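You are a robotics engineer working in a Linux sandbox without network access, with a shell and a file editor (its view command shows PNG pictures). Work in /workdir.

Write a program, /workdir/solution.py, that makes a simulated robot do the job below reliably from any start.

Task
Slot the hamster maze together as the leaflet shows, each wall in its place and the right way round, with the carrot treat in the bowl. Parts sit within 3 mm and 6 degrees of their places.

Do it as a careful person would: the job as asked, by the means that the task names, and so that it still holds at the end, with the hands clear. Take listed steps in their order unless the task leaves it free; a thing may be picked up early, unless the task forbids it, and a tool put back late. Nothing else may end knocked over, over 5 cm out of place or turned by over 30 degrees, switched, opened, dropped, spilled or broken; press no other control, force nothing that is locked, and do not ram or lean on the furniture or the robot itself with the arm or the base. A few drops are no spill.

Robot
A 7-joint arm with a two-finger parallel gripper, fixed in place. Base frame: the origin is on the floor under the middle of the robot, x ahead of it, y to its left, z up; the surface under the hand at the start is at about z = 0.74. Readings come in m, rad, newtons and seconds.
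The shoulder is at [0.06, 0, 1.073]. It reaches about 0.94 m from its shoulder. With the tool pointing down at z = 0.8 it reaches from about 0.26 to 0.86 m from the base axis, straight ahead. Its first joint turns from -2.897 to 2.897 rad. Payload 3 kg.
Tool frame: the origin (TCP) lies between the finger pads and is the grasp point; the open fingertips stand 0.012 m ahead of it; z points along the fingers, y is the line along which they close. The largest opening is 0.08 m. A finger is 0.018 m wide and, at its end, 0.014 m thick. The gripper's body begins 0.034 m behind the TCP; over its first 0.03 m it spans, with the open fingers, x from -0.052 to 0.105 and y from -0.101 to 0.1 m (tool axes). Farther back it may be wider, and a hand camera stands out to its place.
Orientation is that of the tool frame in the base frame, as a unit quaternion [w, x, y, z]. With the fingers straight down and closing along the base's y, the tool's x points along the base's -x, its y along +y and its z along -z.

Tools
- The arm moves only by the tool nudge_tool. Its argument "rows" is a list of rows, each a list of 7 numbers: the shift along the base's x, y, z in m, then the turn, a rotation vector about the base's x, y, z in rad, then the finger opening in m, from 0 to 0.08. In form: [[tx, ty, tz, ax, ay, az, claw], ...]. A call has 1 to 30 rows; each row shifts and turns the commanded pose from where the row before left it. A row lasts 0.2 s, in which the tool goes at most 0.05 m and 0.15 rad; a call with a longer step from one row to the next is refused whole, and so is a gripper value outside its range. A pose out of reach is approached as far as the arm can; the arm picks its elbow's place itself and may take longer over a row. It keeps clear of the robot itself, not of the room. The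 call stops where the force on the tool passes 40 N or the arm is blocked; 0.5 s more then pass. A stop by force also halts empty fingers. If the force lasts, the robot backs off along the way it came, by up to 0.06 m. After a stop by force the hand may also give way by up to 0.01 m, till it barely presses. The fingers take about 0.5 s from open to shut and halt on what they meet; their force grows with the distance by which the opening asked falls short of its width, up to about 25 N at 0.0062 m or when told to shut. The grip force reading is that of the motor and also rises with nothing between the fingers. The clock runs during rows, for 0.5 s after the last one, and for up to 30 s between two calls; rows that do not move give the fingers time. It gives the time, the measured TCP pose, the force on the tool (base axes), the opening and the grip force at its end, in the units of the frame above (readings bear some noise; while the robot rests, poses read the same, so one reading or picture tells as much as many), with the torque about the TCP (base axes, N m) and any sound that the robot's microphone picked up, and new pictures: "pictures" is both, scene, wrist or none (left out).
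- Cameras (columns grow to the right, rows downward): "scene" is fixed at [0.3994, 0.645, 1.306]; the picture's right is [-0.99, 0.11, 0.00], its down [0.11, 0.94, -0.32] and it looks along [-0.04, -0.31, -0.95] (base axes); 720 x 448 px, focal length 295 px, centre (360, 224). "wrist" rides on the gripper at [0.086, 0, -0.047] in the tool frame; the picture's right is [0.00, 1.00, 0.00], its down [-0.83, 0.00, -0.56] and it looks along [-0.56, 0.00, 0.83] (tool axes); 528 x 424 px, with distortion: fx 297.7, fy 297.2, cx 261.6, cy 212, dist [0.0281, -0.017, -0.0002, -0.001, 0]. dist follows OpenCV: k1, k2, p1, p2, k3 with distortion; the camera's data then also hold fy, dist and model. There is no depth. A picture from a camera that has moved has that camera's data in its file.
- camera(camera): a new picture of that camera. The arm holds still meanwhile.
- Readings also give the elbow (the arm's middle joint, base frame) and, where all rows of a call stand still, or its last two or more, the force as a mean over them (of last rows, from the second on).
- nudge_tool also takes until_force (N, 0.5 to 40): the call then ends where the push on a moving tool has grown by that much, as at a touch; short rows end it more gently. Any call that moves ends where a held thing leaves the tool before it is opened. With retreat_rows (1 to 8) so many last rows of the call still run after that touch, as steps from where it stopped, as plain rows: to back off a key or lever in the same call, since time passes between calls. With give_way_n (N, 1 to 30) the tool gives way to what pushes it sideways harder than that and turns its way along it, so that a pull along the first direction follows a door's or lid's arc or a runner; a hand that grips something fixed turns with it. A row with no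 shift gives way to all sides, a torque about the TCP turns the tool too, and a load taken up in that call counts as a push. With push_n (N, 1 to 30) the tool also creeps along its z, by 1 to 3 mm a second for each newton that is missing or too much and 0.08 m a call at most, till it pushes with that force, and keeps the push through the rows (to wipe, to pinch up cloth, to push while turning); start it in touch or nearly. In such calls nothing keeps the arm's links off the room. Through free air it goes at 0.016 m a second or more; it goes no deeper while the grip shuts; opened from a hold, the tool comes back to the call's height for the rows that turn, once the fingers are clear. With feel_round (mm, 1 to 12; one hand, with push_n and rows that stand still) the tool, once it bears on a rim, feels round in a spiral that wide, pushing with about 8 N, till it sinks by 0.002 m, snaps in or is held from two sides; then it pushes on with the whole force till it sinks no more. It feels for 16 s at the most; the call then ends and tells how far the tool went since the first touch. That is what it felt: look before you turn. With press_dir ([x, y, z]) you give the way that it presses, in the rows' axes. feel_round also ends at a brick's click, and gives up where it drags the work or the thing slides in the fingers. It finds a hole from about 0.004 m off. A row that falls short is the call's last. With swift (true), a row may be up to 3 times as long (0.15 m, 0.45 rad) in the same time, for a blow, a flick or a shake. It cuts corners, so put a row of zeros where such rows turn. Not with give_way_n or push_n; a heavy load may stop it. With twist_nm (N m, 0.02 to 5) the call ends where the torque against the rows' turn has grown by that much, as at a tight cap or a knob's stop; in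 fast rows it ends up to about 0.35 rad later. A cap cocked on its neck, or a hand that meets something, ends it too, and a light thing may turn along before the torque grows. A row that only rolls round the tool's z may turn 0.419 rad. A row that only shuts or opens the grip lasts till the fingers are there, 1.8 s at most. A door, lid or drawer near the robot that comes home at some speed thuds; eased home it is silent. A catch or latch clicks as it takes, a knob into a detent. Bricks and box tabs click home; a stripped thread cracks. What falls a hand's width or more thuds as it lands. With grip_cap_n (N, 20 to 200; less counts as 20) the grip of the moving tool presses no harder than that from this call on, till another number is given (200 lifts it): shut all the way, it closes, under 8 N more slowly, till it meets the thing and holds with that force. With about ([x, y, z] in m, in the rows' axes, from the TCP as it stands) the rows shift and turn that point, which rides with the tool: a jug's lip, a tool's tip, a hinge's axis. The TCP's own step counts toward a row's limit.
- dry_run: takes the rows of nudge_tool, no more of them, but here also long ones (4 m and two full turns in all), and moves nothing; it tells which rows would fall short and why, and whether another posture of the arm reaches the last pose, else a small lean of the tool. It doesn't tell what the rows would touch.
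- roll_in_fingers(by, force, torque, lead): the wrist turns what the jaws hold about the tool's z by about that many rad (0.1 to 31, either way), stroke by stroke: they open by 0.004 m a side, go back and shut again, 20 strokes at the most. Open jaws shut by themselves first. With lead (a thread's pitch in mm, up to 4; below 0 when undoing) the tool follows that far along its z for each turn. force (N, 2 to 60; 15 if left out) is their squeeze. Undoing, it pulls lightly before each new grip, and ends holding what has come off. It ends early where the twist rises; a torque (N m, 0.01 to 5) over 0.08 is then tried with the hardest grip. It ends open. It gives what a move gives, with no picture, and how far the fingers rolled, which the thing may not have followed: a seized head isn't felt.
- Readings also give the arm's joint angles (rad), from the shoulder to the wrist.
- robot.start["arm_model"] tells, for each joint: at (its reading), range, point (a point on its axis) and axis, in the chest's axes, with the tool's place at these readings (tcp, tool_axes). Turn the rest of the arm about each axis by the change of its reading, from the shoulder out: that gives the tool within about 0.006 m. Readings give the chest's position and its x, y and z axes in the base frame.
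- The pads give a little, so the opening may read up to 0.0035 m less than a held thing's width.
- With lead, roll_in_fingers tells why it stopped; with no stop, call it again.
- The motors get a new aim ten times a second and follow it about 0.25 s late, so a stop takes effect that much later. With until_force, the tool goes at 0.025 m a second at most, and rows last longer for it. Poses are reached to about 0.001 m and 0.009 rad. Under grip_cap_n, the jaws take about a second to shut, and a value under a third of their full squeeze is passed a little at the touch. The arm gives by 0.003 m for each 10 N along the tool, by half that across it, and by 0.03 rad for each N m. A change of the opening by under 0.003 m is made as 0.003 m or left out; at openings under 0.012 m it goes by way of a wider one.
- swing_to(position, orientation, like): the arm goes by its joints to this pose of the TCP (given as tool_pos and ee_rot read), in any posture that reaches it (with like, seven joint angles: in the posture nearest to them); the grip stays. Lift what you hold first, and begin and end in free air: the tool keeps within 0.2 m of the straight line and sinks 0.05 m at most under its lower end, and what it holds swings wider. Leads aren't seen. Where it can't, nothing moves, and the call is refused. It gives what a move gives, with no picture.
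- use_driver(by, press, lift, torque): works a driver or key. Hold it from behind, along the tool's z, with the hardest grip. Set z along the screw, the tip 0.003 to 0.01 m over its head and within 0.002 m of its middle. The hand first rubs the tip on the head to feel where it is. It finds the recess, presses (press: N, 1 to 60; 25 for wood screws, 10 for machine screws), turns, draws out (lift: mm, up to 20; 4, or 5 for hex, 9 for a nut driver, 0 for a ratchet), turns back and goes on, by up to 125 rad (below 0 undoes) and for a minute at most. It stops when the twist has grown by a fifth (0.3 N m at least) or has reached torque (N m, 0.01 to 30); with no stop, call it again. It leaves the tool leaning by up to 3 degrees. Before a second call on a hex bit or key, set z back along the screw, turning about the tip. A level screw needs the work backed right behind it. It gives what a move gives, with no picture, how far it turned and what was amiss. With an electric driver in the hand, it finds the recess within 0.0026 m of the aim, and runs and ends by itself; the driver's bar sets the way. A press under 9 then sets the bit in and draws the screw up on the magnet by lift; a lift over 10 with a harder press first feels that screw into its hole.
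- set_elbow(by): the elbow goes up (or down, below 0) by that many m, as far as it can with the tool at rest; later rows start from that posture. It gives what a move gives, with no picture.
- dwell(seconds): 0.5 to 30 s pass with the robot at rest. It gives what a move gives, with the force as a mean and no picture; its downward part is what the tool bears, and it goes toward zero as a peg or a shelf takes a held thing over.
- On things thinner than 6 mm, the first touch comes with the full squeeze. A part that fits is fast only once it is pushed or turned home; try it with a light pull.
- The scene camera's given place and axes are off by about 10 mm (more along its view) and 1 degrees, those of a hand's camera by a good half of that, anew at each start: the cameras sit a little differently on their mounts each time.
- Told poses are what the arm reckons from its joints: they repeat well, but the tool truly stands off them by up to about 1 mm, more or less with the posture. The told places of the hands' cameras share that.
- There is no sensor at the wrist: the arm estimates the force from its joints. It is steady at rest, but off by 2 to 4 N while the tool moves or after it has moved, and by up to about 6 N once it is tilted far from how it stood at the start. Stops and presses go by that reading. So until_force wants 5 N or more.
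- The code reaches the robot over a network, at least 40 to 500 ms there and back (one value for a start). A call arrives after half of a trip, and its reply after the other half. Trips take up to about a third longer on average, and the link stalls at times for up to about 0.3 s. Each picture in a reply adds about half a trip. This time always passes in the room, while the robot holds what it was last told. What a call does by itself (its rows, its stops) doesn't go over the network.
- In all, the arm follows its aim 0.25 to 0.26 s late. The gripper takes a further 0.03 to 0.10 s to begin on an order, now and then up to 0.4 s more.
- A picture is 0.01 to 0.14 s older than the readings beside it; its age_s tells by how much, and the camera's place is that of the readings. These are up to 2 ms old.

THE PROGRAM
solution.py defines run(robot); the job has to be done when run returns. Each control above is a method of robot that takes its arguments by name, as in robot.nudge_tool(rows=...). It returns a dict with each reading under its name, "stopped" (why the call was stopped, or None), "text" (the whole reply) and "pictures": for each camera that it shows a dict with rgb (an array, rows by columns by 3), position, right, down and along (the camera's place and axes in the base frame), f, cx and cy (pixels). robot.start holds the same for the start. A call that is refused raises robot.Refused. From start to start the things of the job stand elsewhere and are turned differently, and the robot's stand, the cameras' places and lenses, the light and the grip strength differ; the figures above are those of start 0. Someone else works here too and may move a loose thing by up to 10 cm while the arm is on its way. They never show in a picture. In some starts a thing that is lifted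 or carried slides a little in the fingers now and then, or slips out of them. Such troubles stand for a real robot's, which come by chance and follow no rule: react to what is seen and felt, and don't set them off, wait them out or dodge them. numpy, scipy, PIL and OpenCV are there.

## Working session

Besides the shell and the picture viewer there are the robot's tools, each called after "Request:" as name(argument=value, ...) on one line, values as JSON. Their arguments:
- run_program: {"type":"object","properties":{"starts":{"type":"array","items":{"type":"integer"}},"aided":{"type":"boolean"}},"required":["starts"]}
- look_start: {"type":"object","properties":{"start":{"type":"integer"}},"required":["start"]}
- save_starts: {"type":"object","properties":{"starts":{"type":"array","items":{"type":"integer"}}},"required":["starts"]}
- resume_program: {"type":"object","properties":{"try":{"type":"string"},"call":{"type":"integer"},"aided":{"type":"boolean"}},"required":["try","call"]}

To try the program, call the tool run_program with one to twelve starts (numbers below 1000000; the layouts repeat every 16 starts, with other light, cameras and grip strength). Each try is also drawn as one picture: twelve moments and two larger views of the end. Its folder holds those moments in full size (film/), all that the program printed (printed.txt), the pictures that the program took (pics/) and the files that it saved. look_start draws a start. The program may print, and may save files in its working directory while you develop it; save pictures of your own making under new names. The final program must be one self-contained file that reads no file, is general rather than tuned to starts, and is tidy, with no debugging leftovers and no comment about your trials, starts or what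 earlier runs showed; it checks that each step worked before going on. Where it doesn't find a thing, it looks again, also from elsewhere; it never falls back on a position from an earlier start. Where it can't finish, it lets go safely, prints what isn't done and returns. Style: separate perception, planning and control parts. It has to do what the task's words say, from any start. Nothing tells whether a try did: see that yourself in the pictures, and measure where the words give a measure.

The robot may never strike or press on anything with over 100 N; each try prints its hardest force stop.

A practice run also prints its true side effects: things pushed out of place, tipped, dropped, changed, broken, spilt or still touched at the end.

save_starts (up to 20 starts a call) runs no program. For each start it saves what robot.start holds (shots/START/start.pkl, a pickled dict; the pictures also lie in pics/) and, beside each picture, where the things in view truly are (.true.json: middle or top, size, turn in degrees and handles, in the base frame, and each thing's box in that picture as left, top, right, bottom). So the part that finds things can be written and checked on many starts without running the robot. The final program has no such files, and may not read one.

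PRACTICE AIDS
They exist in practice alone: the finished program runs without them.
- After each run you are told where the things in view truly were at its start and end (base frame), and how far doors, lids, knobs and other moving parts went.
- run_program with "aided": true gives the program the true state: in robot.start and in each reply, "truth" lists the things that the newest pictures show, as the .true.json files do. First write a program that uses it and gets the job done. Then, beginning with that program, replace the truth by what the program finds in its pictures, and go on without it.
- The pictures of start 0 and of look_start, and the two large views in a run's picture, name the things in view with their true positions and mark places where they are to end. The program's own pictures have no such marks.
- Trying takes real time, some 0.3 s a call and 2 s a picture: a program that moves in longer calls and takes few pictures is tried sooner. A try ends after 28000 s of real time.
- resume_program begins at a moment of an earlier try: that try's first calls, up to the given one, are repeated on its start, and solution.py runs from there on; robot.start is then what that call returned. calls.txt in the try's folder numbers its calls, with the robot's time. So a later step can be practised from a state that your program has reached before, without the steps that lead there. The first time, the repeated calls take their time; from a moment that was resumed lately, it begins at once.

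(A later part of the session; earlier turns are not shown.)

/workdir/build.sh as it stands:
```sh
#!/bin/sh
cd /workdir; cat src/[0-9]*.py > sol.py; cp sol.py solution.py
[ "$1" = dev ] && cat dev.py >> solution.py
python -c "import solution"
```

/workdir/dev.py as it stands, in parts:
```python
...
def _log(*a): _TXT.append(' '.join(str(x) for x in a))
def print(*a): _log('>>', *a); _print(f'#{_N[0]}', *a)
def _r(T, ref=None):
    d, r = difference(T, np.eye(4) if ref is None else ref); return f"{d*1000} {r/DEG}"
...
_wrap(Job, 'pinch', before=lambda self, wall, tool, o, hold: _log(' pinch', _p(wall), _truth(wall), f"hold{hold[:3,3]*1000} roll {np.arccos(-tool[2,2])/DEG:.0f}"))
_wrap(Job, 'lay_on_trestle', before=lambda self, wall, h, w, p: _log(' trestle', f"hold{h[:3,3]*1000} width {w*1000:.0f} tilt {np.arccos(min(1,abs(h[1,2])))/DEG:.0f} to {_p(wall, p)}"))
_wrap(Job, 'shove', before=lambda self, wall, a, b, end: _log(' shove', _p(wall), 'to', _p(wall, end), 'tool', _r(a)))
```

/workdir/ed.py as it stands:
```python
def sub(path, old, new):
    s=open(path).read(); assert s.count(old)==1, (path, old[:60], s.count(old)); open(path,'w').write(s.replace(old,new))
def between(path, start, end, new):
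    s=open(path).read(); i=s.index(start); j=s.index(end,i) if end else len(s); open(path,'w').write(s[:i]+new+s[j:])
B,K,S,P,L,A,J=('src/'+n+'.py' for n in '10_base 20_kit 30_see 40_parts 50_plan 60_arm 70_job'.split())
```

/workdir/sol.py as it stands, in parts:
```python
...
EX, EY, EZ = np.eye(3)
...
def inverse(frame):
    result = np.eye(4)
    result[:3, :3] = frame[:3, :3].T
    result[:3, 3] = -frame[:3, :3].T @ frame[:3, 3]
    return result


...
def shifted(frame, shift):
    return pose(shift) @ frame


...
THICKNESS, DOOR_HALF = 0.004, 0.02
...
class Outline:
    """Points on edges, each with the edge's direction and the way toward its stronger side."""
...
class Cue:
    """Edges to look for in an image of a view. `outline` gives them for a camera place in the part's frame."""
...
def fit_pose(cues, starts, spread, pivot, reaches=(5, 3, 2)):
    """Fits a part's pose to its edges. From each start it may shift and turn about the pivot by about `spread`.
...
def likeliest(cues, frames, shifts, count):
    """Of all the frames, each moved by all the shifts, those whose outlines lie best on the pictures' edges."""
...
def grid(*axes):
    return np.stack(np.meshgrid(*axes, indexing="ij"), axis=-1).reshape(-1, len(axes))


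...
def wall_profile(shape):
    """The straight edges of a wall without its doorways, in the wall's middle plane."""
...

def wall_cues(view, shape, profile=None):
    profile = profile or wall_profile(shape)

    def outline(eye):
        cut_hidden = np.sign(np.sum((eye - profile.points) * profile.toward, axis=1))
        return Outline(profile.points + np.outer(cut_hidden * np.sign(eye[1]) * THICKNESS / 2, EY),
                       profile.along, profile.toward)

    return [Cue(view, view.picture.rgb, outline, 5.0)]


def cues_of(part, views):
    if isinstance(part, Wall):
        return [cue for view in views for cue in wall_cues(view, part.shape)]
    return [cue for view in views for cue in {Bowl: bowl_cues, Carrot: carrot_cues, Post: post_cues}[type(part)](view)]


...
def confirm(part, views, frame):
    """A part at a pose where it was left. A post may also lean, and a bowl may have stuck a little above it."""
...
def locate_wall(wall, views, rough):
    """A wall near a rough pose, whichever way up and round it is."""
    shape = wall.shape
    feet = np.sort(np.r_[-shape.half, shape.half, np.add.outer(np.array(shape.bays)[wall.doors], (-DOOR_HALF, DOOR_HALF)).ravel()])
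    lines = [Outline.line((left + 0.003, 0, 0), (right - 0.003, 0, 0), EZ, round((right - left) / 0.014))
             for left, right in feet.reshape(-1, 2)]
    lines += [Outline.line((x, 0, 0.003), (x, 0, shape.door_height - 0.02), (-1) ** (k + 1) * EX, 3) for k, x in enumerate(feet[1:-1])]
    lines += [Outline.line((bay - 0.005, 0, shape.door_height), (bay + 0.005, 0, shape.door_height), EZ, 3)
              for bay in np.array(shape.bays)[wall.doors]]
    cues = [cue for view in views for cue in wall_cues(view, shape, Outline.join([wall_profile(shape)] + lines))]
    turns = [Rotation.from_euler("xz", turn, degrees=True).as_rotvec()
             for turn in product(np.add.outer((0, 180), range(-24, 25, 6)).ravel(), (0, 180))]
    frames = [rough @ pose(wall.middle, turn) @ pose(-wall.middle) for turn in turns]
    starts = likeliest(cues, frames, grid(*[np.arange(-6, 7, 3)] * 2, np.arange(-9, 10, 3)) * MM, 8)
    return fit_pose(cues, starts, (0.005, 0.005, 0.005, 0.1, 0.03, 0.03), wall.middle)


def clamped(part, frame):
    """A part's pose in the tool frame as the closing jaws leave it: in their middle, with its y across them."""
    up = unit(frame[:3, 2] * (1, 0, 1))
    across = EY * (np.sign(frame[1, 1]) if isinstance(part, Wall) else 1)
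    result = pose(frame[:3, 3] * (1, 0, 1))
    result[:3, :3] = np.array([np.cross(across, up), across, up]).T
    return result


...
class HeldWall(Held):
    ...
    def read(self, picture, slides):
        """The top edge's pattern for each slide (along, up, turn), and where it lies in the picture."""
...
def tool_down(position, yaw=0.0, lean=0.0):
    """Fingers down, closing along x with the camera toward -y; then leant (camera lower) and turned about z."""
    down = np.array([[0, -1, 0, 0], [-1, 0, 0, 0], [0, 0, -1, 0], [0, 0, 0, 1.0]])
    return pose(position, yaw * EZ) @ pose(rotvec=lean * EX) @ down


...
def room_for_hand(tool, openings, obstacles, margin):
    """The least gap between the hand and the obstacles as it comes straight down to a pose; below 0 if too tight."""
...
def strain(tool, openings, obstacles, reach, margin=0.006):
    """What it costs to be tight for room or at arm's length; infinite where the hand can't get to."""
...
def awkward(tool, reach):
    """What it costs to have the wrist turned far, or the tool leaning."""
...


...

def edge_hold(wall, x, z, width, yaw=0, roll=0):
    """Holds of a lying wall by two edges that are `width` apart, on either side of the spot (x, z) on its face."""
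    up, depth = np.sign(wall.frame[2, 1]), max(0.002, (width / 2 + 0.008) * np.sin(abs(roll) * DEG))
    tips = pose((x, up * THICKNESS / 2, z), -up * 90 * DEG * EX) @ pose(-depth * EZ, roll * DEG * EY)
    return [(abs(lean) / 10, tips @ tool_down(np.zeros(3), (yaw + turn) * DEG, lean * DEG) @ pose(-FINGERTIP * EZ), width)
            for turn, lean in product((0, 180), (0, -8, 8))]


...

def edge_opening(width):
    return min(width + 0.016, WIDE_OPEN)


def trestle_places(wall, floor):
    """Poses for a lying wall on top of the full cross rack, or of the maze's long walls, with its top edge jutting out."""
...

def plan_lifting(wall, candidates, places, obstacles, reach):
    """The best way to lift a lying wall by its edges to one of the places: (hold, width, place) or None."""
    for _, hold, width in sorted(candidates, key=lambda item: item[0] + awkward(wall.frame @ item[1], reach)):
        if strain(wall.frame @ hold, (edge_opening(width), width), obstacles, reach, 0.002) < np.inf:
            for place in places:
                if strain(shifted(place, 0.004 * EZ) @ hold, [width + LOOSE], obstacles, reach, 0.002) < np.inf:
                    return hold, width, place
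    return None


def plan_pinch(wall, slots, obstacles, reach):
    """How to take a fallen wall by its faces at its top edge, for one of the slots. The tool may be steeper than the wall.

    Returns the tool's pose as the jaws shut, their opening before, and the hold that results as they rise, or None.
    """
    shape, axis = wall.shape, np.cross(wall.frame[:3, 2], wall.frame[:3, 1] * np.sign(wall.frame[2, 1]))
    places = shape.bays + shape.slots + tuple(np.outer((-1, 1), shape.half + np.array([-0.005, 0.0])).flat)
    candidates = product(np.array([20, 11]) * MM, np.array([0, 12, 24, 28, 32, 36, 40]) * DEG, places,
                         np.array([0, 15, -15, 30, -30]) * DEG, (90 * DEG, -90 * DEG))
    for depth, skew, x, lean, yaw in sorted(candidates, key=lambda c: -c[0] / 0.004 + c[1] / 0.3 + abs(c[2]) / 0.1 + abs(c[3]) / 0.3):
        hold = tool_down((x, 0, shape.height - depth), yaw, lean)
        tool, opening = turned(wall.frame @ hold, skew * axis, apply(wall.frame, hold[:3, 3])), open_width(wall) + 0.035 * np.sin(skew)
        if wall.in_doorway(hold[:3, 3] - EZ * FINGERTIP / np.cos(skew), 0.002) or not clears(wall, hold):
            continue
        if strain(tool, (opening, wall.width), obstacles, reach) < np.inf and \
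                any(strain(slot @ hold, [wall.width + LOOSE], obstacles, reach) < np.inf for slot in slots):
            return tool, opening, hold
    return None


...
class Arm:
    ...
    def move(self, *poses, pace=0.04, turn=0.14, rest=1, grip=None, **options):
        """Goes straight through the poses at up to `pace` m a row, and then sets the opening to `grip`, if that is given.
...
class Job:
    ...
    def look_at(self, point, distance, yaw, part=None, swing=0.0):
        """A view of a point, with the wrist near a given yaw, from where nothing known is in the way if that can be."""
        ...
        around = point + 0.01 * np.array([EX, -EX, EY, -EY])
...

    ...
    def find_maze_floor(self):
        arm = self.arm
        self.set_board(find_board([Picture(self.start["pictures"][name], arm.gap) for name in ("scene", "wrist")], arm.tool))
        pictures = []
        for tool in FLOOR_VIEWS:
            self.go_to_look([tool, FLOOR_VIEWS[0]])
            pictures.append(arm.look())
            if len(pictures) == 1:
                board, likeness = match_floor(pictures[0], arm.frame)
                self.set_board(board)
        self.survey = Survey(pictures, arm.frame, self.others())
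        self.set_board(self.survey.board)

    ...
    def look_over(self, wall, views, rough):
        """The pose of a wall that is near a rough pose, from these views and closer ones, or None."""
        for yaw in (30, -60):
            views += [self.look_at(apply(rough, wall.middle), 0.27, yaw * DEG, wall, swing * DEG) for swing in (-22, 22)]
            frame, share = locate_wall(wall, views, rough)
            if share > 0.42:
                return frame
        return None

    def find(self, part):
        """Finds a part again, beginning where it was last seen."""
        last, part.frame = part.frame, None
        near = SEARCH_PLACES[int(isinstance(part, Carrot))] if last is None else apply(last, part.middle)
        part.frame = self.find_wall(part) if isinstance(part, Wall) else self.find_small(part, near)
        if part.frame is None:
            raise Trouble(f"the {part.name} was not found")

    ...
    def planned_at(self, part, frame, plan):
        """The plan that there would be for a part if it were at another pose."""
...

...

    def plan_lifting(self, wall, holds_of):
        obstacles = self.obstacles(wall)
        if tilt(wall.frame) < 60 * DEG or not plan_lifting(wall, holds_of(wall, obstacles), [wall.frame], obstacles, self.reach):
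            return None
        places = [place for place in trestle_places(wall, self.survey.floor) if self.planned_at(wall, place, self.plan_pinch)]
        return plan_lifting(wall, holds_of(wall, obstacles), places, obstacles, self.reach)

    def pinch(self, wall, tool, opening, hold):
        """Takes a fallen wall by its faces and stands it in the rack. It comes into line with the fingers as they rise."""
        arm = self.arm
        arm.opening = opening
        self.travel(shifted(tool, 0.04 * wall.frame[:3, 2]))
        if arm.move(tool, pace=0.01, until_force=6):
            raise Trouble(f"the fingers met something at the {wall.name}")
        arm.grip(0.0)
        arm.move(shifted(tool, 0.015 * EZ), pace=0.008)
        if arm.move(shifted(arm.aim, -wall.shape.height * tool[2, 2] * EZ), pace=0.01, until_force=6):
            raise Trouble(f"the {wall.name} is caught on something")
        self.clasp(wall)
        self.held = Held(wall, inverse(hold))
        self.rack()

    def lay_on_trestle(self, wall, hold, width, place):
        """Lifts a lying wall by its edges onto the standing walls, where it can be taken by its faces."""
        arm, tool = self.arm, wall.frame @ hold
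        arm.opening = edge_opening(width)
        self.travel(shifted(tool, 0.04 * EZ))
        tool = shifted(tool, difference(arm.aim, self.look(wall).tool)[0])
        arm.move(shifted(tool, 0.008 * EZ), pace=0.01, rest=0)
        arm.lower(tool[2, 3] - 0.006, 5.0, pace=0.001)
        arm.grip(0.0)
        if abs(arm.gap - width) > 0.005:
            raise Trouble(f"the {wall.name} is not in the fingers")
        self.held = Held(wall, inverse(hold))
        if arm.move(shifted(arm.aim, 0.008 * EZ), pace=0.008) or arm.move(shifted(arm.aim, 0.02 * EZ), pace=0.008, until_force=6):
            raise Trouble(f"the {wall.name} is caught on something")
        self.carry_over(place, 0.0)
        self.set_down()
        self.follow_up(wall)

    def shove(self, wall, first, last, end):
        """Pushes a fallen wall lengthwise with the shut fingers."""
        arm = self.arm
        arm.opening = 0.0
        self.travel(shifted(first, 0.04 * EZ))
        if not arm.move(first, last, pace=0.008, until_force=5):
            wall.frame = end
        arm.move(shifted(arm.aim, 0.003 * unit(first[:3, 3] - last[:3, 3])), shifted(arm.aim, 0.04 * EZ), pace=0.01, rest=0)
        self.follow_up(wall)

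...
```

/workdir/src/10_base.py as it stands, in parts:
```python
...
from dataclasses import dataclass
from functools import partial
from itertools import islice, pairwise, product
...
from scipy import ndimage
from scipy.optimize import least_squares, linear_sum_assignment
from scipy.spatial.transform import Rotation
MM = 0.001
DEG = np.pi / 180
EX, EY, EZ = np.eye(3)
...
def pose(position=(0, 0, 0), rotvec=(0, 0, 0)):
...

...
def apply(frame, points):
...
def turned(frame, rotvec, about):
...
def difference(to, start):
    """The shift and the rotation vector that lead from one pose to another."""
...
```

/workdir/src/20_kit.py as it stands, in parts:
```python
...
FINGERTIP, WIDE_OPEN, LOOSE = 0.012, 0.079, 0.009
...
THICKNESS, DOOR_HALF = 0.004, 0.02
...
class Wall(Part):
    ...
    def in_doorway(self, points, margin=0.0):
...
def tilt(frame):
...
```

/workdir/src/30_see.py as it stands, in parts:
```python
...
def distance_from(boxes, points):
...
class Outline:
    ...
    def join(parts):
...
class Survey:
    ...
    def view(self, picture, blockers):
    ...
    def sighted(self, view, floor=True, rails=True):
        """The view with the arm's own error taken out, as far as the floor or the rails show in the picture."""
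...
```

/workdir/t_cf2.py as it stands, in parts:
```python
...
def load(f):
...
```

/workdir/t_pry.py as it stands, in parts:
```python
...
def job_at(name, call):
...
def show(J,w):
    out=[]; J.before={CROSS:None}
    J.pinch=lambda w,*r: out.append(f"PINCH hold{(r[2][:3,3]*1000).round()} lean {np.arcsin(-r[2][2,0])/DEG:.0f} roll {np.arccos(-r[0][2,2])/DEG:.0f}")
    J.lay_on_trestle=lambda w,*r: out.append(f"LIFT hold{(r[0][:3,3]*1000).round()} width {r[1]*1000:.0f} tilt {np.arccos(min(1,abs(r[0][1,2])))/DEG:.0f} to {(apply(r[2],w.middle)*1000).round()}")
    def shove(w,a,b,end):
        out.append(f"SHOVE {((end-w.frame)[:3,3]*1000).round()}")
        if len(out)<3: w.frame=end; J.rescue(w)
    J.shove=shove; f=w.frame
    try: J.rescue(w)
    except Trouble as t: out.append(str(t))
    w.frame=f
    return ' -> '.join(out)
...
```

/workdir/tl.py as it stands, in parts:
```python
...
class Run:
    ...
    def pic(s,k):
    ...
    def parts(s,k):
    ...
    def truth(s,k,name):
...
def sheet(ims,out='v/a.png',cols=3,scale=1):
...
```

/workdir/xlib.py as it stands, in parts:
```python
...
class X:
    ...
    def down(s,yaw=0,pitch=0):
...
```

```bash
cd /workdir; sed -n 140,340p src/30_see.py; nproc; cat > t_lw.py <<'EOF'
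"""Offline test of locate_wall on logged close views with truth."""
from t_cf2 import *
import os
def cases():
    if os.path.exists('lw.pkl'): return pickle.load(open('lw.pkl','rb'))
    out=[]
    for f in sorted(glob.glob('runs/0[2-9]*')):
        if not os.path.exists(f+'/log.pkl'): continue
        txt=open(f+'/log.txt').read(); R=None
        for m in re.finditer(r' locate pic(\d+) (\S+) c\[(.*?)\] yaw (\S+) roll (\S+) pitch (\S+)',txt):
            head=txt[:m.start()].rsplit('== ',1)[-1].split(' (')[0]
            if 'wall' not in head: continue
            R=R or load(f); k=int(m.group(1)); c=np.array(m.group(3).split(),float)*MM
            tr=[t for t in R.truth(k,head) if np.linalg.norm(t['c']*MM-c)<.04]
            if not tr: continue
            P=R.parts(k); i=min((i for i,p in enumerate(P) if p.name==head),key=lambda i: 0 if P[i].frame is None else np.linalg.norm(apply(P[i].frame,P[i].middle)-c))
            yaw,roll,pitch=(float(m.group(j))*DEG for j in (4,5,6))
            rough=pose(c,Rotation.from_euler('xyz',(roll,pitch,yaw)).as_rotvec())@pose(-P[i].middle)
            if out and np.linalg.norm(out[-1]['true']-tr[0]['c'])<1: continue
            out.append(dict(name=f[5:8]+':'+str(k),i=i,rough=rough,true=tr[0]['c'],tilt=tr[0]['tilt'],logs=[R.log[k-1],R.log[k]],sv=R.sv))
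    pickle.dump(out,open('lw.pkl','wb')); return out
def views_of(c):
    R=Run.__new__(Run); R.log=c['logs']; R.sv=c['sv']
    return R.parts(1)[c['i']],[R.sv.sighted(R.view(j,c['i'])) for j in (0,1)]
if __name__=='__main__':
    for c in cases():
        w,views=views_of(c); t=time.time()
        fr,sh=locate_wall(w,views,c['rough'])
        print(c['name'],w.name[:9],f'{sh:.2f}',apply(fr,w.middle)*1000-c['true'],f"tilt {min(tilt(fr),np.pi-tilt(fr))/DEG:.1f} true {c['tilt']} {time.time()-t:.0f}s")
EOF
python t_lw.py
```

```text
def robust_fit(misses, start, spread, scale):
    """The parameters that fit the misses (pixels) best, against outliers; each is expected within `spread` of 0."""
    spread = np.asarray(spread, float)

    def residuals(scaled):
        miss = misses(scaled * spread)
        return np.r_[np.sign(miss) * np.sqrt(np.log1p((miss / scale) ** 2)), scaled]

    return least_squares(residuals, np.asarray(start) / spread, method="lm", max_nfev=25 * len(spread)).x * spread


def floor_outline(eye):
    """The edges of the maze floor that stand out against something darker from this camera pose."""
    parts = []
    (hx, hy), (gx, gy) = FLOOR_HALF, GROOVE_HALF
    for side in (-1, 1):
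        if side * eye[0, 3] < hx:
            parts.append(Outline.line((side * hx, -hy, 0), (side * hx, hy, 0), -side * EX, 40))
        if side * eye[1, 3] < hy:
            parts.append(Outline.line((-hx, side * hy, 0), (hx, side * hy, 0), -side * EY, 30))
        for y in GROOVE_Y:
            parts.append(Outline.line((-gx, y + side * gy, 0), (gx, y + side * gy, 0), side * EY, 24))
            parts.append(Outline.line((side * gx, y - gy / 4, 0), (side * gx, y + gy / 4, 0), side * EX, 2))
    parts += [Outline.circle((*hole, 0), POST_HOLE_RADIUS, 10) for hole in POST_HOLES.values()]
    parts.append(Outline.circle((*BOWL_SEAT, 0), BOWL_SEAT_RADIUS, 24))
    return Outline.join(parts)


def rail_outline():
    """The edges of the rails' top faces."""
    parts = []
    for shape, frames in RACKS.items():
        for frame in frames:
            half, z, (along, across) = shape.rail_half, RAIL_Z - BOARD_Z, frame[:3, :2].T
            for side in (-1, 1):
                for y, inward in zip(side * np.array(RAIL_SIDES), (side, -side)):
                    parts.append(Outline.line(*apply(frame, [(-half, y, z), (half, y, z)]), inward * across, 8))
                for end in (-1, 1):
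                    parts.append(Outline.line(*apply(frame, [(end * half, side * y, z) for y in RAIL_SIDES]), -end * along, 1))
    return Outline.join(parts)


def wood_edges(picture, eye, outline, blockers, reach):
    outline = outline.only(~hidden(blockers, eye, outline.points))
    return Edges(picture, picture.rgb[..., :2].mean(axis=2), eye, outline, reach, 5.0)


def find_board(pictures, tool):
    """A rough pose of the board in the base frame, from its pattern of bare wood and grey-green mat."""
    cell, half = 0.006, 85
    xs, ys = np.arange(-0.8, 1.5, cell), np.arange(-1.4, 1.4, cell)
    grid = np.stack([*np.meshgrid(xs, ys), np.full((len(ys), len(xs)), TABLE_HEIGHT + 0.014)], axis=-1)
    seen = np.zeros(grid.shape[:2], np.float32)
    for picture in pictures:
        red, _, blue = cv2.split(cv2.GaussianBlur(picture.rgb, (0, 0), 1.0))
        pixels = picture.project(picture.told, grid)
        valid = picture.contains(pixels)
        valid[valid] = ~hidden(finger_boxes(tool, picture.gap, 0.006), picture.told, grid[valid])
        valid = valid.astype(np.float32)
        wood = sample((red - blue) / (red + blue + 60) + 0.15 * np.log(red + 20), pixels) * valid
        around = cv2.GaussianBlur(wood, (0, 0), 8) / (cv2.GaussianBlur(valid, (0, 0), 8) + 1e-3)
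        seen += np.clip((wood - around) / 0.08, -1, 1) * valid

    def within(points, low, high, margin=0.0):
        return np.all((points[..., :2] > np.subtract(low, margin)) & (points[..., :2] < np.add(high, margin)), axis=-1)

    steps = np.arange(-half, half + 1) * cell
    patch = np.stack([*np.meshgrid(steps, steps), np.zeros((len(steps),) * 2)], axis=-1)
    middles = grid[half:-half, half:-half, :2]
    best_score, best = -np.inf, None
    for yaw in np.arange(0, 360, 3) * DEG:
        local = apply(pose(rotvec=-yaw * EZ), patch)
        pattern = within(local, BOARD_LOW, BOARD_HIGH, 0.035) - 2.0 * within(local, BOARD_LOW, BOARD_HIGH)
        pattern[(np.abs(local[..., 0]) > 0.17) & (local[..., 1] > -0.08)] = 0
        pattern[within(local, np.negative(FLOOR_HALF), FLOOR_HALF)] = 1
        score = cv2.matchTemplate(seen, pattern.astype(np.float32), cv2.TM_CCORR)
        row, column = np.unravel_index(np.argmax(score), score.shape)
        if score[row, column] > best_score:
            best_score, best = score[row, column], pose((*middles[row, column], TABLE_HEIGHT - TABLE_Z), yaw * EZ)
    return best


def match_floor(picture, board):
    """Sharpens a rough board pose by the floor's grooves. Returns the pose and how alike they look (up to 1)."""
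    cell = 0.0015
    xs, ys = np.arange(-104, 105) * cell, np.arange(-92, 93) * cell
    x, y = np.meshgrid(xs, ys)
    pattern = (np.abs(x) < FLOOR_HALF[0]) & (np.abs(y) < FLOOR_HALF[1])
    for groove in GROOVE_Y:
        pattern &= (np.abs(y - groove) > GROOVE_HALF[1]) | (np.abs(x) > GROOVE_HALF[0])

    def detail(image):
        return cv2.GaussianBlur(image, (0, 0), 1.2) - cv2.GaussianBlur(image, (0, 0), 8)

    pattern, play = detail(pattern.astype(np.float32)), 50
    wide = np.meshgrid(np.arange(-104 - play, 105 + play) * cell, np.arange(-92 - play, 93 + play) * cell)
    grid = np.stack([*wide, np.zeros_like(wide[0])], axis=-1)
    best_score, best = -np.inf, board
    for yaw in np.arange(-10, 10.1, 1.0) * DEG:
        frame = board @ pose(rotvec=yaw * EZ)
        flat = sample(picture.rgb[..., 0].copy(), picture.project(inverse(frame) @ picture.told, grid))
        _, score, _, (column, row) = cv2.minMaxLoc(cv2.matchTemplate(detail(flat), pattern, cv2.TM_CCOEFF_NORMED))
        if score > best_score:
            best_score, best = score, frame @ pose(((column - play) * cell, (row - play) * cell, 0))
    return best, best_score


class Survey:
    """Where the board stands, how the wrist camera truly sits on its mount, and where the loose floor has slid to."""

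    def __init__(self, pictures, board, blockers):
        def eyes(p):
            self.board, self.mount = board @ pose(p[:3], p[3:6]), MOUNT @ pose(p[6:9], p[9:12])
            return [self.tool(picture) @ self.mount for picture in pictures]

        fit = np.zeros(13)
        spread = [0.02, 0.02, 0.002, 0.001, 0.001, 0.05] + [0.004] * 3 + [0.012] * 3 + [0.3]
        for reach, scale in ((16, 4.0), (8, 2.0), (3, 0.7), (2, 0.5)):
            edges = [wood_edges(picture, eye, floor_outline(eye),
                                blockers + finger_boxes(self.tool(picture), picture.gap, 0.004), reach)
                     for picture, eye in zip(pictures, eyes(fit))]
            fit = robust_fit(lambda p: np.concatenate([e.misses(eye) - p[12] for e, eye in zip(edges, eyes(p))]),
                             fit, spread, scale)
        self.quality = min(e.share(eye, 1.5) for e, eye in zip(edges, eyes(fit)))
        self.edge_bias, self.floor = fit[12], np.eye(4)

    def tool(self, picture):
        """The tool's pose in the board frame when a wrist picture was taken, as the arm reckons it."""
        return inverse(self.board) @ picture.told @ inverse(MOUNT)

    def view(self, picture, blockers):
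        tool = self.tool(picture)
        return View(picture, tool, tool @ self.mount, blockers + finger_boxes(tool, picture.gap, 0.001))

    def sighted(self, view, floor=True, rails=True):
        """The view with the arm's own error taken out, as far as the floor or the rails show in the picture."""
        def corrected(p):
            return shifted(turned(view.tool, p[3:6], view.tool[:3, 3]), p[:3])

        fit = np.zeros(7)
        blockers = [Box(box.frame, box.half + 0.002) for box in view.blockers]
        outline = Outline.join([floor_outline(view.eye).moved(self.floor)] * floor + [rail_outline()] * rails)
        for reach in (4, 2):
            edges = wood_edges(view.picture, corrected(fit) @ self.mount, outline, blockers, reach)
            fit = robust_fit(lambda p: edges.misses(corrected(p) @ self.mount) - self.edge_bias - p[6],
                             fit, [0.0005] * 3 + [0.001] * 3 + [0.2], 0.5)
        return View(view.picture, corrected(fit), corrected(fit) @ self.mount, view.blockers)

    def follow_floor(self, views):
        """Notes where the floor lies now, if it has slid. Returns the move."""
        def frame_of(p):
            return self.floor @ pose((p[0], p[1], 0), p[2] * EZ)

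        def misses(p):
            return np.concatenate([e.misses(inverse(frame_of(p)) @ view.eye) - self.edge_bias for e, view in zip(edges, views)])

        results = []
        for reaches in ((2,), (5, 2), (14, 6, 2)):
            fit = np.zeros(3)
            for reach in reaches:
                edges = [view.edges(view.picture.rgb[..., :2].mean(axis=2), frame_of(fit), floor_outline(view.eye), reach, 5.0)
                         for view in views]
                fit = robust_fit(misses, fit, (0.01, 0.01, 0.03), max(0.25 * reach, 0.5))
            results.append((np.sum(np.abs(misses(fit)) < 0.7) * (1.1 if len(reaches) == 1 else 1), fit))
        fit = max(results, key=lambda result: result[0])[1]
        if np.abs(fit * (1, 1, FLOOR_HALF[0])).max() < 0.0012:
            return np.eye(4)
        before, self.floor = self.floor, frame_of(fit)
        return self.floor @ inverse(before)


@dataclass
class View:
    """A wrist picture with the poses of tool and camera in the board frame, and what may block the sight."""
    picture: Picture
    tool: np.ndarray
    eye: np.ndarray
    blockers: list

    def shows(self, points):
        return (self.picture.contains(self.picture.project(self.eye, points), 2)
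                & ~hidden(self.blockers, self.eye, points))

    def depths(self):
        """For each pixel, how far off the nearest known thing is."""
        here = self.eye[:3, 3]
        ahead = here + self.picture.rays(self.eye, self.picture.pixels)
        return np.min([box.entered(here, ahead) for box in self.blockers + fixed_boxes()], axis=0).reshape(self.picture.size[::-1])

    def colours(self, points):
        return sample(self.picture.rgb, self.picture.project(self.eye, points).reshape(1, -1, 2))[0]

    def edges(self, image, frame, outline, reach, contrast):
        """Finds the visible edges of an outline that is given in `frame`."""
        outline = outline.only(~hidden(self.blockers, self.eye, apply(frame, outline.points)))
        return Edges(self.picture, image, inverse(frame) @ self.eye, outline, reach, contrast)


2
035:2 green lon 0.72 [0.22 0.12 0.03] tilt 89.5 true 90 1s
036:6 blue long 0.66 [-0.02  0.4   0.18] tilt 18.9 true 19 1s
036:10 blue long 0.57 [0.68 3.34 0.2 ] tilt 89.8 true 90 1s
036:15 blue long 0.68 [0.33 2.02 0.05] tilt 89.0 true 90 1s
038:1 brown cro 0.69 [-0.03 -0.33  1.25] tilt 88.8 true 90 1s
038:4 brown cro 0.67 [ 1.52 -0.86 39.62] tilt 87.3 true 0 1s
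039:4 green lon 0.70 [0.07 0.07 0.11] tilt 89.4 true 90 1s
040:6 blue long 0.64 [-0.31  0.3  -0.1 ] tilt 18.4 true 19 1s
040:30 brown lon 0.65 [-0.78 -0.95  2.55] tilt 86.8 true 90 1s
040:34 brown lon 0.67 [0.15 0.29 0.65] tilt 89.0 true 90 1s
040:36 brown lon 0.66 [-0.17 -0.61  2.85] tilt 85.5 true 88 1s
040:62 brown lon 0.37 [-20.72  -2.5    2.38] tilt 87.1 true 90 1s
040:70 brown lon 0.73 [-0.04  0.14 -0.01] tilt 89.9 true 90 1s
040:72 brown lon 0.70 [ 0.33 -0.31  2.67] tilt 87.1 true 90 1s
```

```bash
cd /workdir; cat > t_x.py <<'EOF'
from t_lw import *
import sol
orig=sol.wall_cues
def near(view,shape,profile=None):
    return [Cue(view,view.picture.rgb,lambda eye: Outline(profile.points+np.sign(eye[1])*THICKNESS/2*EY,profile.along,profile.toward),5.0)]
def near_signed(view,shape,profile=None):
    return [Cue(view,view.picture.rgb.max(axis=2),lambda eye: Outline(profile.points+np.sign(eye[1])*THICKNESS/2*EY,profile.along,profile.toward),4.0)]
for c in cases():
    w,views=views_of(c); out=[]
    for f in (orig,near,near_signed):
        sol.wall_cues=f
        fr,sh=locate_wall(w,views,c['rough'])
        out.append(f"{sh:.2f} {str((apply(fr,w.middle)*1000-c['true']).round(1)):18s} {min(tilt(fr),np.pi-tilt(fr))/DEG:.1f} |")
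    print(c['name'],w.name[:9],*out,c['tilt'])
c=cases()[10]; w,views=views_of(c); sheet([v.picture.rgb for v in views],cols=2,scale=1.3)
EOF
python t_x.py
```

```text
035:2 green lon 0.72 [0.2 0.1 0. ]      89.5 | 0.87 [ 0.2 -0.2  0. ]   89.9 | 0.70 [ 0.1 -0.2  0. ]   89.9 | 90
036:6 blue long 0.66 [-0.   0.4  0.2]   18.9 | 0.79 [-0.   0.7  1. ]   19.4 | 0.61 [-0.   1.4  1.3]   17.8 | 19
036:10 blue long 0.57 [0.7 3.3 0.2]      89.8 | 0.78 [0.7 1.4 0.2]      89.8 | 0.68 [0.7 1.5 0.1]      89.6 | 90
036:15 blue long 0.68 [0.3 2.  0. ]      89.0 | 0.75 [ 0.3  1.5 -0.2]   89.8 | 0.65 [ 0.3  1.6 -0.2]   90.0 | 90
038:1 brown cro 0.69 [-0.  -0.3  1.2]   88.8 | 0.84 [ 0.3 -0.3  0.9]   89.7 | 0.68 [ 0.3 -0.3  0.9]   89.4 | 90
038:4 brown cro 0.67 [ 1.5 -0.9 39.6]   87.3 | 0.86 [ 1.7 -1.2 37.9]   89.4 | 0.72 [ 1.7 -1.2 37.9]   89.5 | 0
039:4 green lon 0.70 [0.1 0.1 0.1]      89.4 | 0.84 [ 0.1 -0.3  0. ]   89.8 | 0.71 [-0.1 -0.3 -0.1]   89.9 | 90
040:6 blue long 0.64 [-0.3  0.3 -0.1]   18.4 | 0.78 [-0.4  0.6  1. ]   19.2 | 0.62 [-0.4  1.3  1.4]   17.7 | 19
040:30 brown lon 0.65 [-0.8 -1.   2.5]   86.8 | 0.90 [-0.7 -0.8  0.2]   89.9 | 0.81 [-0.7 -0.8  0.1]   89.9 | 90
040:34 brown lon 0.67 [0.2 0.3 0.6]      89.0 | 0.90 [ 0.2 -0.4  0.7]   89.9 | 0.84 [ 0.2 -0.4  0.6]   89.9 | 90
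040:36 brown lon 0.66 [-0.2 -0.6  2.8]   85.5 | 0.90 [-0.1 -0.5  0.4]   88.6 | 0.87 [-0.1 -0.5  0.3]   88.5 | 88
040:62 brown lon 0.37 [-20.7  -2.5   2.4] 87.1 | 0.41 [-15.1  -2.    0.2] 89.9 | 0.39 [-15.1  -2.    0.2] 89.9 | 90
040:70 brown lon 0.73 [-0.   0.1 -0. ]   89.9 | 0.89 [-0.  -0.1  0.1]   89.6 | 0.82 [ 0.  -0.2  0.2]   89.5 | 90
040:72 brown lon 0.70 [ 0.3 -0.3  2.7]   87.1 | 0.88 [ 0.4 -0.2  0.3]   89.6 | 0.90 [ 0.4 -0.2  0.2]   89.8 | 90
```

View /workdir/v/a.png

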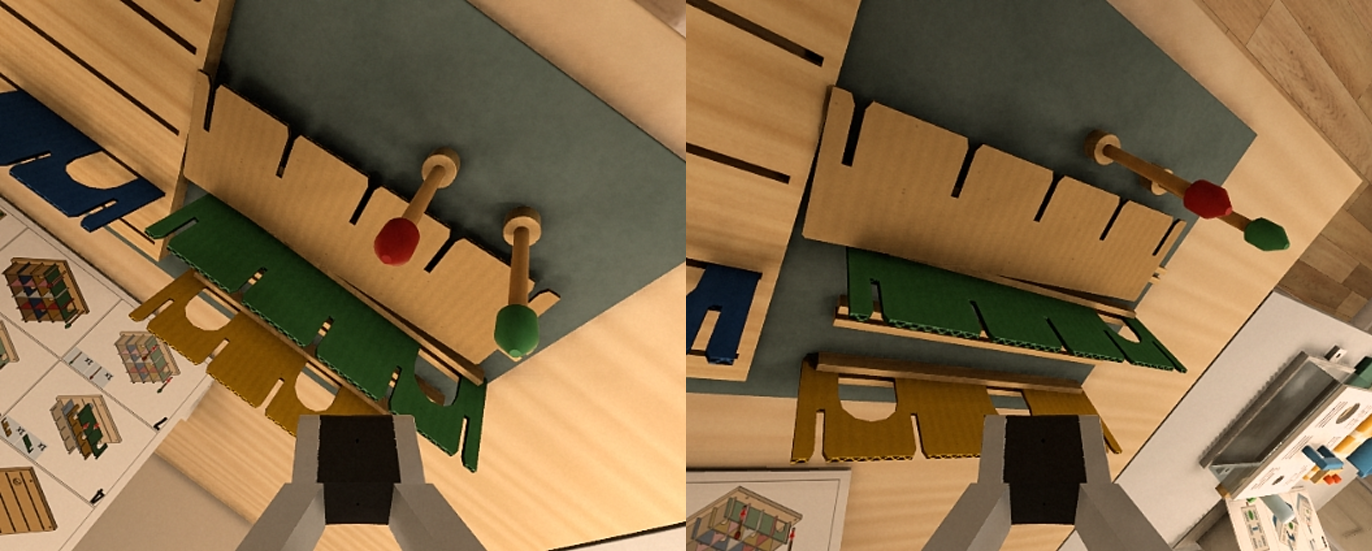

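```bash
cd /workdir; ls -la runs/024_start11[2-5]/log.pkl runs/021_start10[0-2]/log.pkl runs/013_start28/log.pkl runs/013_start13/log.pkl 2>&1 | cut -c24-; grep -A7 "^ shove c\[-275.5\|^ shove c\[-281.7\|^ shove c\[-285.9" runs/040_start28/log.txt | cut -c1-170
```

```text
t 40140433 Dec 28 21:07 runs/013_start13/log.pkl
t 35566870 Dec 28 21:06 runs/013_start28/log.pkl
t 37797676 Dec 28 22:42 runs/021_start101/log.pkl
t  7930160 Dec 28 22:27 runs/021_start102/log.pkl
t 32227886 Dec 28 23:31 runs/024_start112/log.pkl
t 35800851 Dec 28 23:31 runs/024_start113/log.pkl
t 32228027 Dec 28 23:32 runs/024_start114/log.pkl
t 35378348 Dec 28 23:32 runs/024_start115/log.pkl
 shove c[-275.5  -40.7    1.3] yaw -175.7 roll -87.6 pitch 0.2 to c[-215.7  -36.2    1.3] yaw -175.7 roll -87.6 pitch 0.2 tool [-432.2  -64.8    5.4] [ 132.  -122.4    0.
   #232 nudge t479 at[-431.7  -65.2   45.2] off[ 0.5 -0.4 -0.2] [-0.1 -0.2 -0.2] F[-0.9  1.8 -1. ] gap 0.0 q3 0.32 
   #233 nudge t484 at[-372.7  -59.9    6.2] off[-12.4  -0.5   0.9] [ 0.  -0.3 -0.2] F[-1.1 -1.8 -1. ] gap 0.0 q3 0.28 TOUCH
   #234 nudge t486 at[-372.2  -60.    45. ] off[ 0.5 -0.1 -1.2] [0.  0.1 0. ] F[ 0.1 -0.2 -0.8] gap 0.0 q3 0.32 
   #235 nudge t490 at[-320.  -107.8  179.4] off[ 0.1 -0.2 -0.4] [ 0.   0.1 -0.1] F[-2.5  0.1 -0.5] gap 0.0 q3 0.34 
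   #237 nudge t493 at[-194.9  -35.6  179.1] off[ 0.3 -0.  -0.7] [-0.1 -0.1  0.2] F[-0.3 -0.1 -0.7] gap 0.0 q3 0.42 
 locate pic58 0.45 c[-281.7  -40.7    2.7] yaw -175.5 roll -87.1 pitch 0.5
 shove c[-281.7  -40.7    2.7] yaw -175.5 roll -87.1 pitch 0.5 to c[-221.9  -36.     2.7] yaw -175.5 roll -87.1 pitch 0.5 tool [-438.2  -65.3    6.1] [ 132.2 -122.2    0.
   #239 nudge t505 at[-438.1  -65.4   45.8] off[ 0.1 -0.1 -0.3] [0.  0.1 0.2] F[-1.  1.  1.] gap 0.0 q3 0.21 
   #240 nudge t511 at[-374.4  -60.8    5.4] off[-8.  -1.1 -0.7] [ 0.1 -0.1  0. ] F[-0.1 -0.3  0.4] gap 0.0 q3 0.18 TOUCH
   #241 nudge t513 at[-373.3  -59.8   45.5] off[1.1 1.  0.1] [-0.1  0.1  0.2] F[-1.   0.4 -1. ] gap 0.0 q3 0.21 
   #242 nudge t517 at[-286.4 -120.5  180.5] off[ 0.4  0.5 -0.7] [-0.1 -0.1  0.2] F[-1.8  1.5 -2.1] gap 0.0 q3 0.24 
   #244 nudge t520 at[-200.6  -34.3  181.3] off[0.8 1.3 0.1] [-0.   0.3  0.3] F[2.5 0.9 0.8] gap 0.0 q3 0.27 
 locate pic60 0.49 c[-285.9  -41.3    3.8] yaw 4.6 roll 87.1 pitch -0.1
 shove c[-285.9  -41.3    3.8] yaw 4.6 roll 87.1 pitch -0.1 to c[-260.9  -39.3    3.8] yaw 4.6 roll 87.1 pitch -0.1 tool [-442.4  -66.2    8.2] [ 132.3 -122.1    0. ]
   #246 nudge t531 at[-441.8  -65.2   47.8] off[ 0.5  1.  -0.4] [-0.2  0.   0.1] F[-0.1 -0.4  1.7] gap 0.0 q3 0.09 
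   #247 nudge t535 at[-405.1  -62.7    8.2] off[0.4 0.5 0. ] [-0.2  0.1  0.2] F[-1.3 -0.7  0.1] gap 0.0 q3 0.08 
   #248 nudge t537 at[-404.6  -62.1   47.5] off[ 0.9  1.1 -0.7] [-0.2  0.   0.2] F[ 0.1 -1.8 -1.1] gap 0.0 q3 0.09 
   #249 nudge t540 at[-304.9 -105.3  181.5] off[ 0.7  0.9 -0.8] [-0. -0.  0.] F[-2.3  1.4 -0.8] gap 0.0 q3 0.03 
   #251 nudge t543 at[-180.3  -33.2  182.3] off[0.4 0.9 0. ] [0.2 0.  0.3] F[ 1.2 -1.1 -0.3] gap 0.0 q3 0.05 
 locate pic62 0.37 c[-254.6  -38.6    3.1] yaw 4.6 roll -92.8 pitch -0.3
   #253 nudge t548 at[-326.9    6.3  181.8] off[ 1.   1.  -0.5] [0.4 0.3 0.1] F[2.5 0.7 1. ] gap 0.0 q3 -0.18 
```

```bash
cd /workdir; cat > t_x.py <<'EOF'
from t_cf2 import *
import sol,os
orig=sol.wall_cues
def near(view,shape,profile=None):
    profile=profile or wall_profile(shape)
    return [Cue(view,view.picture.rgb,lambda eye: Outline(profile.points+np.sign(eye[1])*THICKNESS/2*EY,profile.along,profile.toward),5.0)]
A=[]
for f in sorted(glob.glob('runs/024_start*'))[:8]:
    if not os.path.exists(f+'/log.pkl'): continue
    txt=open(f+'/log.txt').read(); R=load(f)
    for m in re.finditer(r'confirm pic(\d+) (\w+ \w+ wall) (\S+) c\[(.*?)\]',txt):
        k=int(m.group(1)); P=R.parts(k); c=np.array(m.group(4).split(),float)*MM
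        i=min((i for i,p in enumerate(P) if p.name==m.group(2)),key=lambda i: np.linalg.norm(apply(P[i].frame,P[i].middle)-c)); w=P[i]
        R.sv.floor=R.log[min(k+1,len(R.log)-1)].get('floor',np.eye(4)); views=[R.sv.sighted(R.view(j,i)) for j in (k-1,k)]; row=[]
        for fn in (orig,near):
            sol.wall_cues=fn; fr,sh=confirm(w,views,w.frame)
            e=[sh,*(apply(inverse(w.frame)@fr,w.middle)-w.middle)*1000]
            for dz in (3,):
                fr2,sh2=confirm(w,views,shifted(w.frame,dz*MM*EZ)); e+=[sh2]
            # absent: previous overview
            e+=[confirm(w,[R.sv.sighted(R.view(j,i)) for j in (k-1,k)],w.frame@pose((0,.03,0)))[1]]
            row+=e
        A.append(row)
A=np.array(A); print(len(A)); print('mean',A.mean(0)); print('std ',A.std(0)); print('min ',A.min(0)); print('max ',A.max(0))
EOF
python t_x.py
```

```text
73
mean [ 0.6   0.57  0.01 -0.07  0.53  0.16  0.5   0.22  0.29  0.16  0.5   0.16]
std  [0.09 0.65 0.57 0.2  0.1  0.06 0.09 0.46 0.54 0.17 0.1  0.05]
min  [ 0.29 -0.61 -1.4  -0.48  0.26  0.06  0.31 -0.7  -0.88 -0.18  0.29  0.07]
max  [0.83 2.14 1.04 0.46 0.74 0.37 0.67 1.6  1.7  0.65 0.77 0.28]
```

```bash
cd /workdir; cat > e.py <<'EOF'
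from ed import *
between(P, 'def wall_cues(view, shape, profile=None):', 'def cues_of', '''def wall_cues(view, shape, profile=None, face=False):
    """A wall's edges: those of its silhouette, or of the `face` that is turned to the camera."""
    profile = profile or wall_profile(shape)

    def outline(eye):
        cut_hidden = face | (np.sum((eye - profile.points) * profile.toward, axis=1) > 0)
        return Outline(profile.points + np.outer((cut_hidden - 0.5) * np.sign(eye[1]) * THICKNESS, EY), profile.along, profile.toward)

    return [Cue(view, view.picture.rgb, outline, 5.0)]


''')
between(P, '    cues = [cue for view in views for cue in wall_cues(view, shape, Outline.join([wall_profile(shape)] + lines))]', 'def clamped', '''    profile = Outline.join([wall_profile(shape)] + lines)
    turns = [Rotation.from_euler("xz", turn, degrees=True).as_rotvec()
             for turn in product(np.add.outer((0, 180), range(-24, 25, 6)).ravel(), (0, 180))]
    around = grid(*[np.arange(-6, 7, 3)] * 2, np.arange(-9, 10, 3)) * MM
    lengthwise = np.outer(np.arange(-66, 67, 2), rough[:3, 0]) * MM
    frame, share = rough, 0.0
    for shifts, face in ((around, True), (lengthwise, True), (around, True), (around, False)):
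        cues = [cue for view in views for cue in wall_cues(view, shape, profile, face)]
        starts = likeliest(cues, [frame @ pose(wall.middle, turn) @ pose(-wall.middle) for turn in turns], shifts, 8)
        found = fit_pose(cues, starts, (0.005, 0.005, 0.005, 0.1, 0.03, 0.03), wall.middle)
        frame, share = max((frame, share), found, key=lambda result: result[1])
    return frame, share


''')
between(J, '        for yaw in (30, -60):\n            views +=', '    def find(self', '''        for yaw, enough in ((30, 0.65), (-60, 0.45)):
            views += [self.look_at(apply(rough, wall.middle), 0.27, yaw * DEG, wall, swing * DEG) for swing in (-22, 22)]
            frame, share = locate_wall(wall, views, rough)
            if share > enough:
                return frame
        return None

''')
between(L, 'def edge_hold(wall, x, z', 'def edge_opening', '''def edge_hold(cost, frame, x, z, width, yaw=0, roll=0):
    """Holds of a lying wall by two edges that are `width` apart, on either side of the spot (x, z) on its face.

    Each is (cost, the tool's pose, the tool's pose in the wall's frame, width).
    """
    up, depth = np.sign(frame[2, 1]), max(0.002, (width / 2 + 0.008) * np.sin(abs(roll) * DEG))
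    tips = pose((x, up * THICKNESS / 2, z), -up * 90 * DEG * EX) @ pose(-depth * EZ, roll * DEG * EY)
    for turn, lean in product((0, 180), (0, -8, 8)):
        hold = tips @ tool_down(np.zeros(3), (yaw + turn) * DEG, lean * DEG) @ pose(-FINGERTIP * EZ)
        yield cost + abs(lean) / 10, frame @ hold, hold, width


def edge_holds(wall, _):
    """Firm holds of a lying wall: by an end and the doorway next to it, or by its top and its foot if it is low enough."""
    shape = wall.shape
    leg = shape.half - shape.bays[-1] - DOOR_HALF
    for (side, door), z in product(((-1, wall.doors[0]), (1, wall.doors[-1])), np.arange(0.004, shape.door_height - 0.027, 0.004)):
        if door:
            yield from edge_hold(0, wall.frame, side * (shape.half - leg / 2), z, leg)
    for x in np.arange(-0.096, 0.1, 0.012):
        if shape.height < WIDE_OPEN - 0.006 and not wall.in_doorway(x * EX, -0.002):
            yield from edge_hold(1 + abs(x) / 0.1, wall.frame, x, shape.height / 2, shape.height, 90)


def pressed(wall, spot, obstacles):
    """The pose into which a lying wall tips when a spot on it is pressed down."""
    card = grid(np.linspace(-1, 1, 40) * (wall.shape.half - MM), [0], np.linspace(MM, wall.shape.height - MM, 20))
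    drops = np.arange(-2, 40) * MM
    ground = distance_from(obstacles, apply(wall.frame, card)[:, None] - np.outer(drops + THICKNESS / 2, EZ)) < 0
    ground[:, -1] = True
    *slope, drop = linprog(-EZ, np.c_[(card - spot)[:, ::2], np.ones(len(card))], drops[np.argmax(ground, axis=1)] - MM / 2,
                           bounds=(None, None)).x
    return shifted(turned(wall.frame, np.cross(EZ, wall.frame[:3, :3:2] @ slope), apply(wall.frame, spot)), -drop * EZ)


def tab_holds(wall, obstacles):
    """Holds of a lying wall by the tab beyond its last slit. The tool is rolled and presses a fingertip's corner into the slit."""
    shape = wall.shape
    tab, middle = shape.half - shape.slots[-1] - THICKNESS / 2, np.mean(shape.slot_span)
    for side, off in product((-1, 1), np.arange(-15, 16, 3) * MM):
        if np.sign(middle - shape.height / 2) * off > 0.011 - np.ptp(shape.slot_span) / 2:
            frame = pressed(wall, np.array([side * (shape.slots[-1] - 0.008), 0, middle + off]), obstacles)
            cost = abs(off) / 0.01 + np.linalg.norm(difference(frame, wall.frame)[1]) / (8 * DEG)
            for roll in (30, 26, 22, 18):
                yield from edge_hold(cost + (30 - roll) / 8, frame, side * (shape.half - 0.007), middle + off, tab, roll=side * roll)


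''')
between(L, 'def plan_lifting(', 'def plan_pinch', '''def plan_lifting(candidates, places, obstacles, reach):
    """The best way to lift a lying wall by its edges to one of the places: (tool pose, hold, width, place) or None."""
    for _, tool, hold, width in sorted(candidates, key=lambda item: item[0] + awkward(item[1], reach)):
        if strain(tool, (edge_opening(width), width), obstacles, reach, 0.002) < np.inf:
            for place in places():
                if strain(shifted(place, 0.004 * EZ) @ hold, [width + LOOSE], obstacles, reach, 0.002) < np.inf:
                    return tool, hold, width, place
    return None


''')
between(J, '    def plan_lifting(self, wall, holds_of):', '    def pinch(', '''    def plan_lifting(self, wall, holds_of):
        @cache
        def places():
            return [place for place in trestle_places(wall, self.survey.floor) if self.planned_at(wall, place, self.plan_pinch)]

        obstacles = self.obstacles(wall)
        return plan_lifting(holds_of(wall, obstacles), places, obstacles, self.reach) if abs(wall.frame[2, 1]) > 0.8 else None

''')
sub(J, 'def lay_on_trestle(self, wall, hold, width, place):', 'def lay_on_trestle(self, wall, tool, hold, width, place):')
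sub(J, '''        arm, tool = self.arm, wall.frame @ hold
        arm.opening = edge_opening''', '''        arm = self.arm
        arm.opening = edge_opening''')
sub(J, '''        if not arm.move(first, last, pace=0.008, until_force=5):
            wall.frame = end
''', '''        arm.move(first, last, pace=0.008, until_force=5)
        wall.frame = shifted(end, difference(arm.aim, last)[0] * (1, 1, 0))
''')
sub(B, 'import partial', 'import cache, partial')
sub(B, 'linear_sum_assignment', 'linear_sum_assignment, linprog')
sub('dev.py', "lambda self, wall, h, w, p: _log(' trestle',", "lambda self, wall, t, h, w, p: _log(' trestle', _r(t),")
sub('t_pry.py', "J.lay_on_trestle=lambda w,*r:", "J.lay_on_trestle=lambda w,t,*r:")
EOF
python e.py; ./build.sh; python t_lw.py; cat > t_x.py <<'EOF'
from t_pry import *
J=job_at('040_start28',180); w=next(p for p in J.parts if p not in J.done)
def at(c,yaw,roll): return pose(np.array(c)*MM,Rotation.from_euler('xyz',(roll,0,yaw),degrees=True).as_rotvec())@pose(-w.middle)
for c,yaw,roll in (((-115,-31,2),6,90),((-195,-36,2),4.5,90),((-275.3,-40.6,.8),4.3,88),((-305.8,-34.2,0),0.6,90)):
    w.frame=at(c,yaw,roll); t=time.time(); print(c,show(J,w),round(time.time()-t))
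EOF
python t_x.py
```

```text
035:2 green lon 0.87 [ 0.18 -0.25  0.02] tilt 89.9 true 90 2s
036:6 blue long 0.79 [-0.01  0.66  1.05] tilt 19.4 true 19 3s
036:10 blue long 0.80 [0.7  1.44 0.18] tilt 89.8 true 90 3s
036:15 blue long 0.75 [ 0.31  1.54 -0.18] tilt 89.8 true 90 3s
038:1 brown cro 0.85 [ 0.26 -0.34  0.92] tilt 89.9 true 90 3s
038:4 brown cro 0.86 [ 1.7  -1.2  37.89] tilt 89.4 true 0 3s
039:4 green lon 0.84 [ 0.07 -0.32  0.03] tilt 89.8 true 90 3s
040:6 blue long 0.78 [-0.36  0.62  1.01] tilt 19.2 true 19 4s
040:30 brown lon 0.90 [-0.72 -0.8   0.19] tilt 89.9 true 90 3s
040:34 brown lon 0.90 [ 0.21 -0.4   0.66] tilt 89.9 true 90 3s
040:36 brown lon 0.90 [-0.08 -0.51  0.43] tilt 88.6 true 88 3s
040:62 brown lon 0.89 [ 0.44 -0.8   0.47] tilt 89.9 true 90 3s
040:70 brown lon 0.89 [-0.01 -0.15  0.12] tilt 89.6 true 90 2s
040:72 brown lon 0.88 [ 0.37 -0.17  0.27] tilt 89.6 true 90 2s
(-115, -31, 2) SHOVE [-80.  -8.   0.] -> SHOVE [-80.  -8.   0.] -> SHOVE [-80.  -8.   0.] 70
(-195, -36, 2) SHOVE [-80.  -6.   0.] -> SHOVE [-80.  -6.   0.] -> SHOVE [80.  6.  0.] 76
(-275.3, -40.6, 0.8) SHOVE [-80.  -6.   0.] -> SHOVE [80.  6.  0.] -> SHOVE [-80.  -6.   0.] 91
(-305.8, -34.2, 0) SHOVE [25.  0.  0.] -> the brown long wall can't be reached 13
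```

```bash
cd /workdir; cat > t_x.py <<'EOF'
from t_pry import *
J=job_at('040_start28',180); w=next(p for p in J.parts if p not in J.done)
def at(c,yaw,roll): return pose(np.array(c)*MM,Rotation.from_euler('xyz',(roll,0,yaw),degrees=True).as_rotvec())@pose(-w.middle)
for c,yaw,roll in (((-115,-31,2),6,90),((-195,-36,2),4.5,90),((-275.3,-40.6,.8),4.3,88),((-305.8,-34.2,0),0.6,90)):
    w.frame=at(c,yaw,roll); ob=J.obstacles(w); t=time.time()
    C=list(tab_holds(w,ob)); ok=[h for h in C if strain(h[1],(edge_opening(h[3]),h[3]),ob,J.reach,.002)<np.inf]
    room=[h for h in C if room_for_hand(h[1],(edge_opening(h[3]),h[3]),ob,.002)>=0]
    pl=trestle_places(w,np.eye(4)); 
    print(c,len(C),'room',len(room),'ok',len(ok),'pinchable',[bool(J.planned_at(w,p,J.plan_pinch)) for p in pl],
      'place room',sum(room_for_hand(shifted(pl[0],.004*EZ)@h[2],[h[3]+LOOSE],ob,.002)>=0 for h in ok),'place',sum(strain(shifted(pl[0],.004*EZ)@h[2],[h[3]+LOOSE],ob,J.reach,.002)<np.inf for h in ok),set(int(np.sign(h[2][0,3])) for h in ok))
    print('   ',[ (err(pressed(w,np.array([s*.112,0,.056]),ob),w.frame)).round(0) for s in (-1,1)])
EOF
python t_x.py
```

```text
(-115, -31, 2) 384 room 0 ok 0 pinchable [True] place room 0 place 0 set()
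    [array([-3., 32.,  7., 21., -0.,  8.]), array([ 0.,  1.,  0.,  1., -0., -0.])]
(-195, -36, 2) 384 room 0 ok 0 pinchable [True] place room 0 place 0 set()
    [array([-1., 21.,  5., 19., -0.,  5.]), array([0., 1., 0., 1., 0., 0.])]
(-275.3, -40.6, 0.8) 384 room 0 ok 0 pinchable [True] place room 0 place 0 set()
    [array([-1., 19.,  5., 20., -0.,  3.]), array([ 0.,  1., -0.,  1.,  0.,  0.])]
(-305.8, -34.2, 0) 384 room 0 ok 0 pinchable [True] place room 0 place 0 set()
    [array([-0., 23.,  6., 27., -0.,  0.]), array([ 0., 23.,  6., 27., -0.,  0.])]
```

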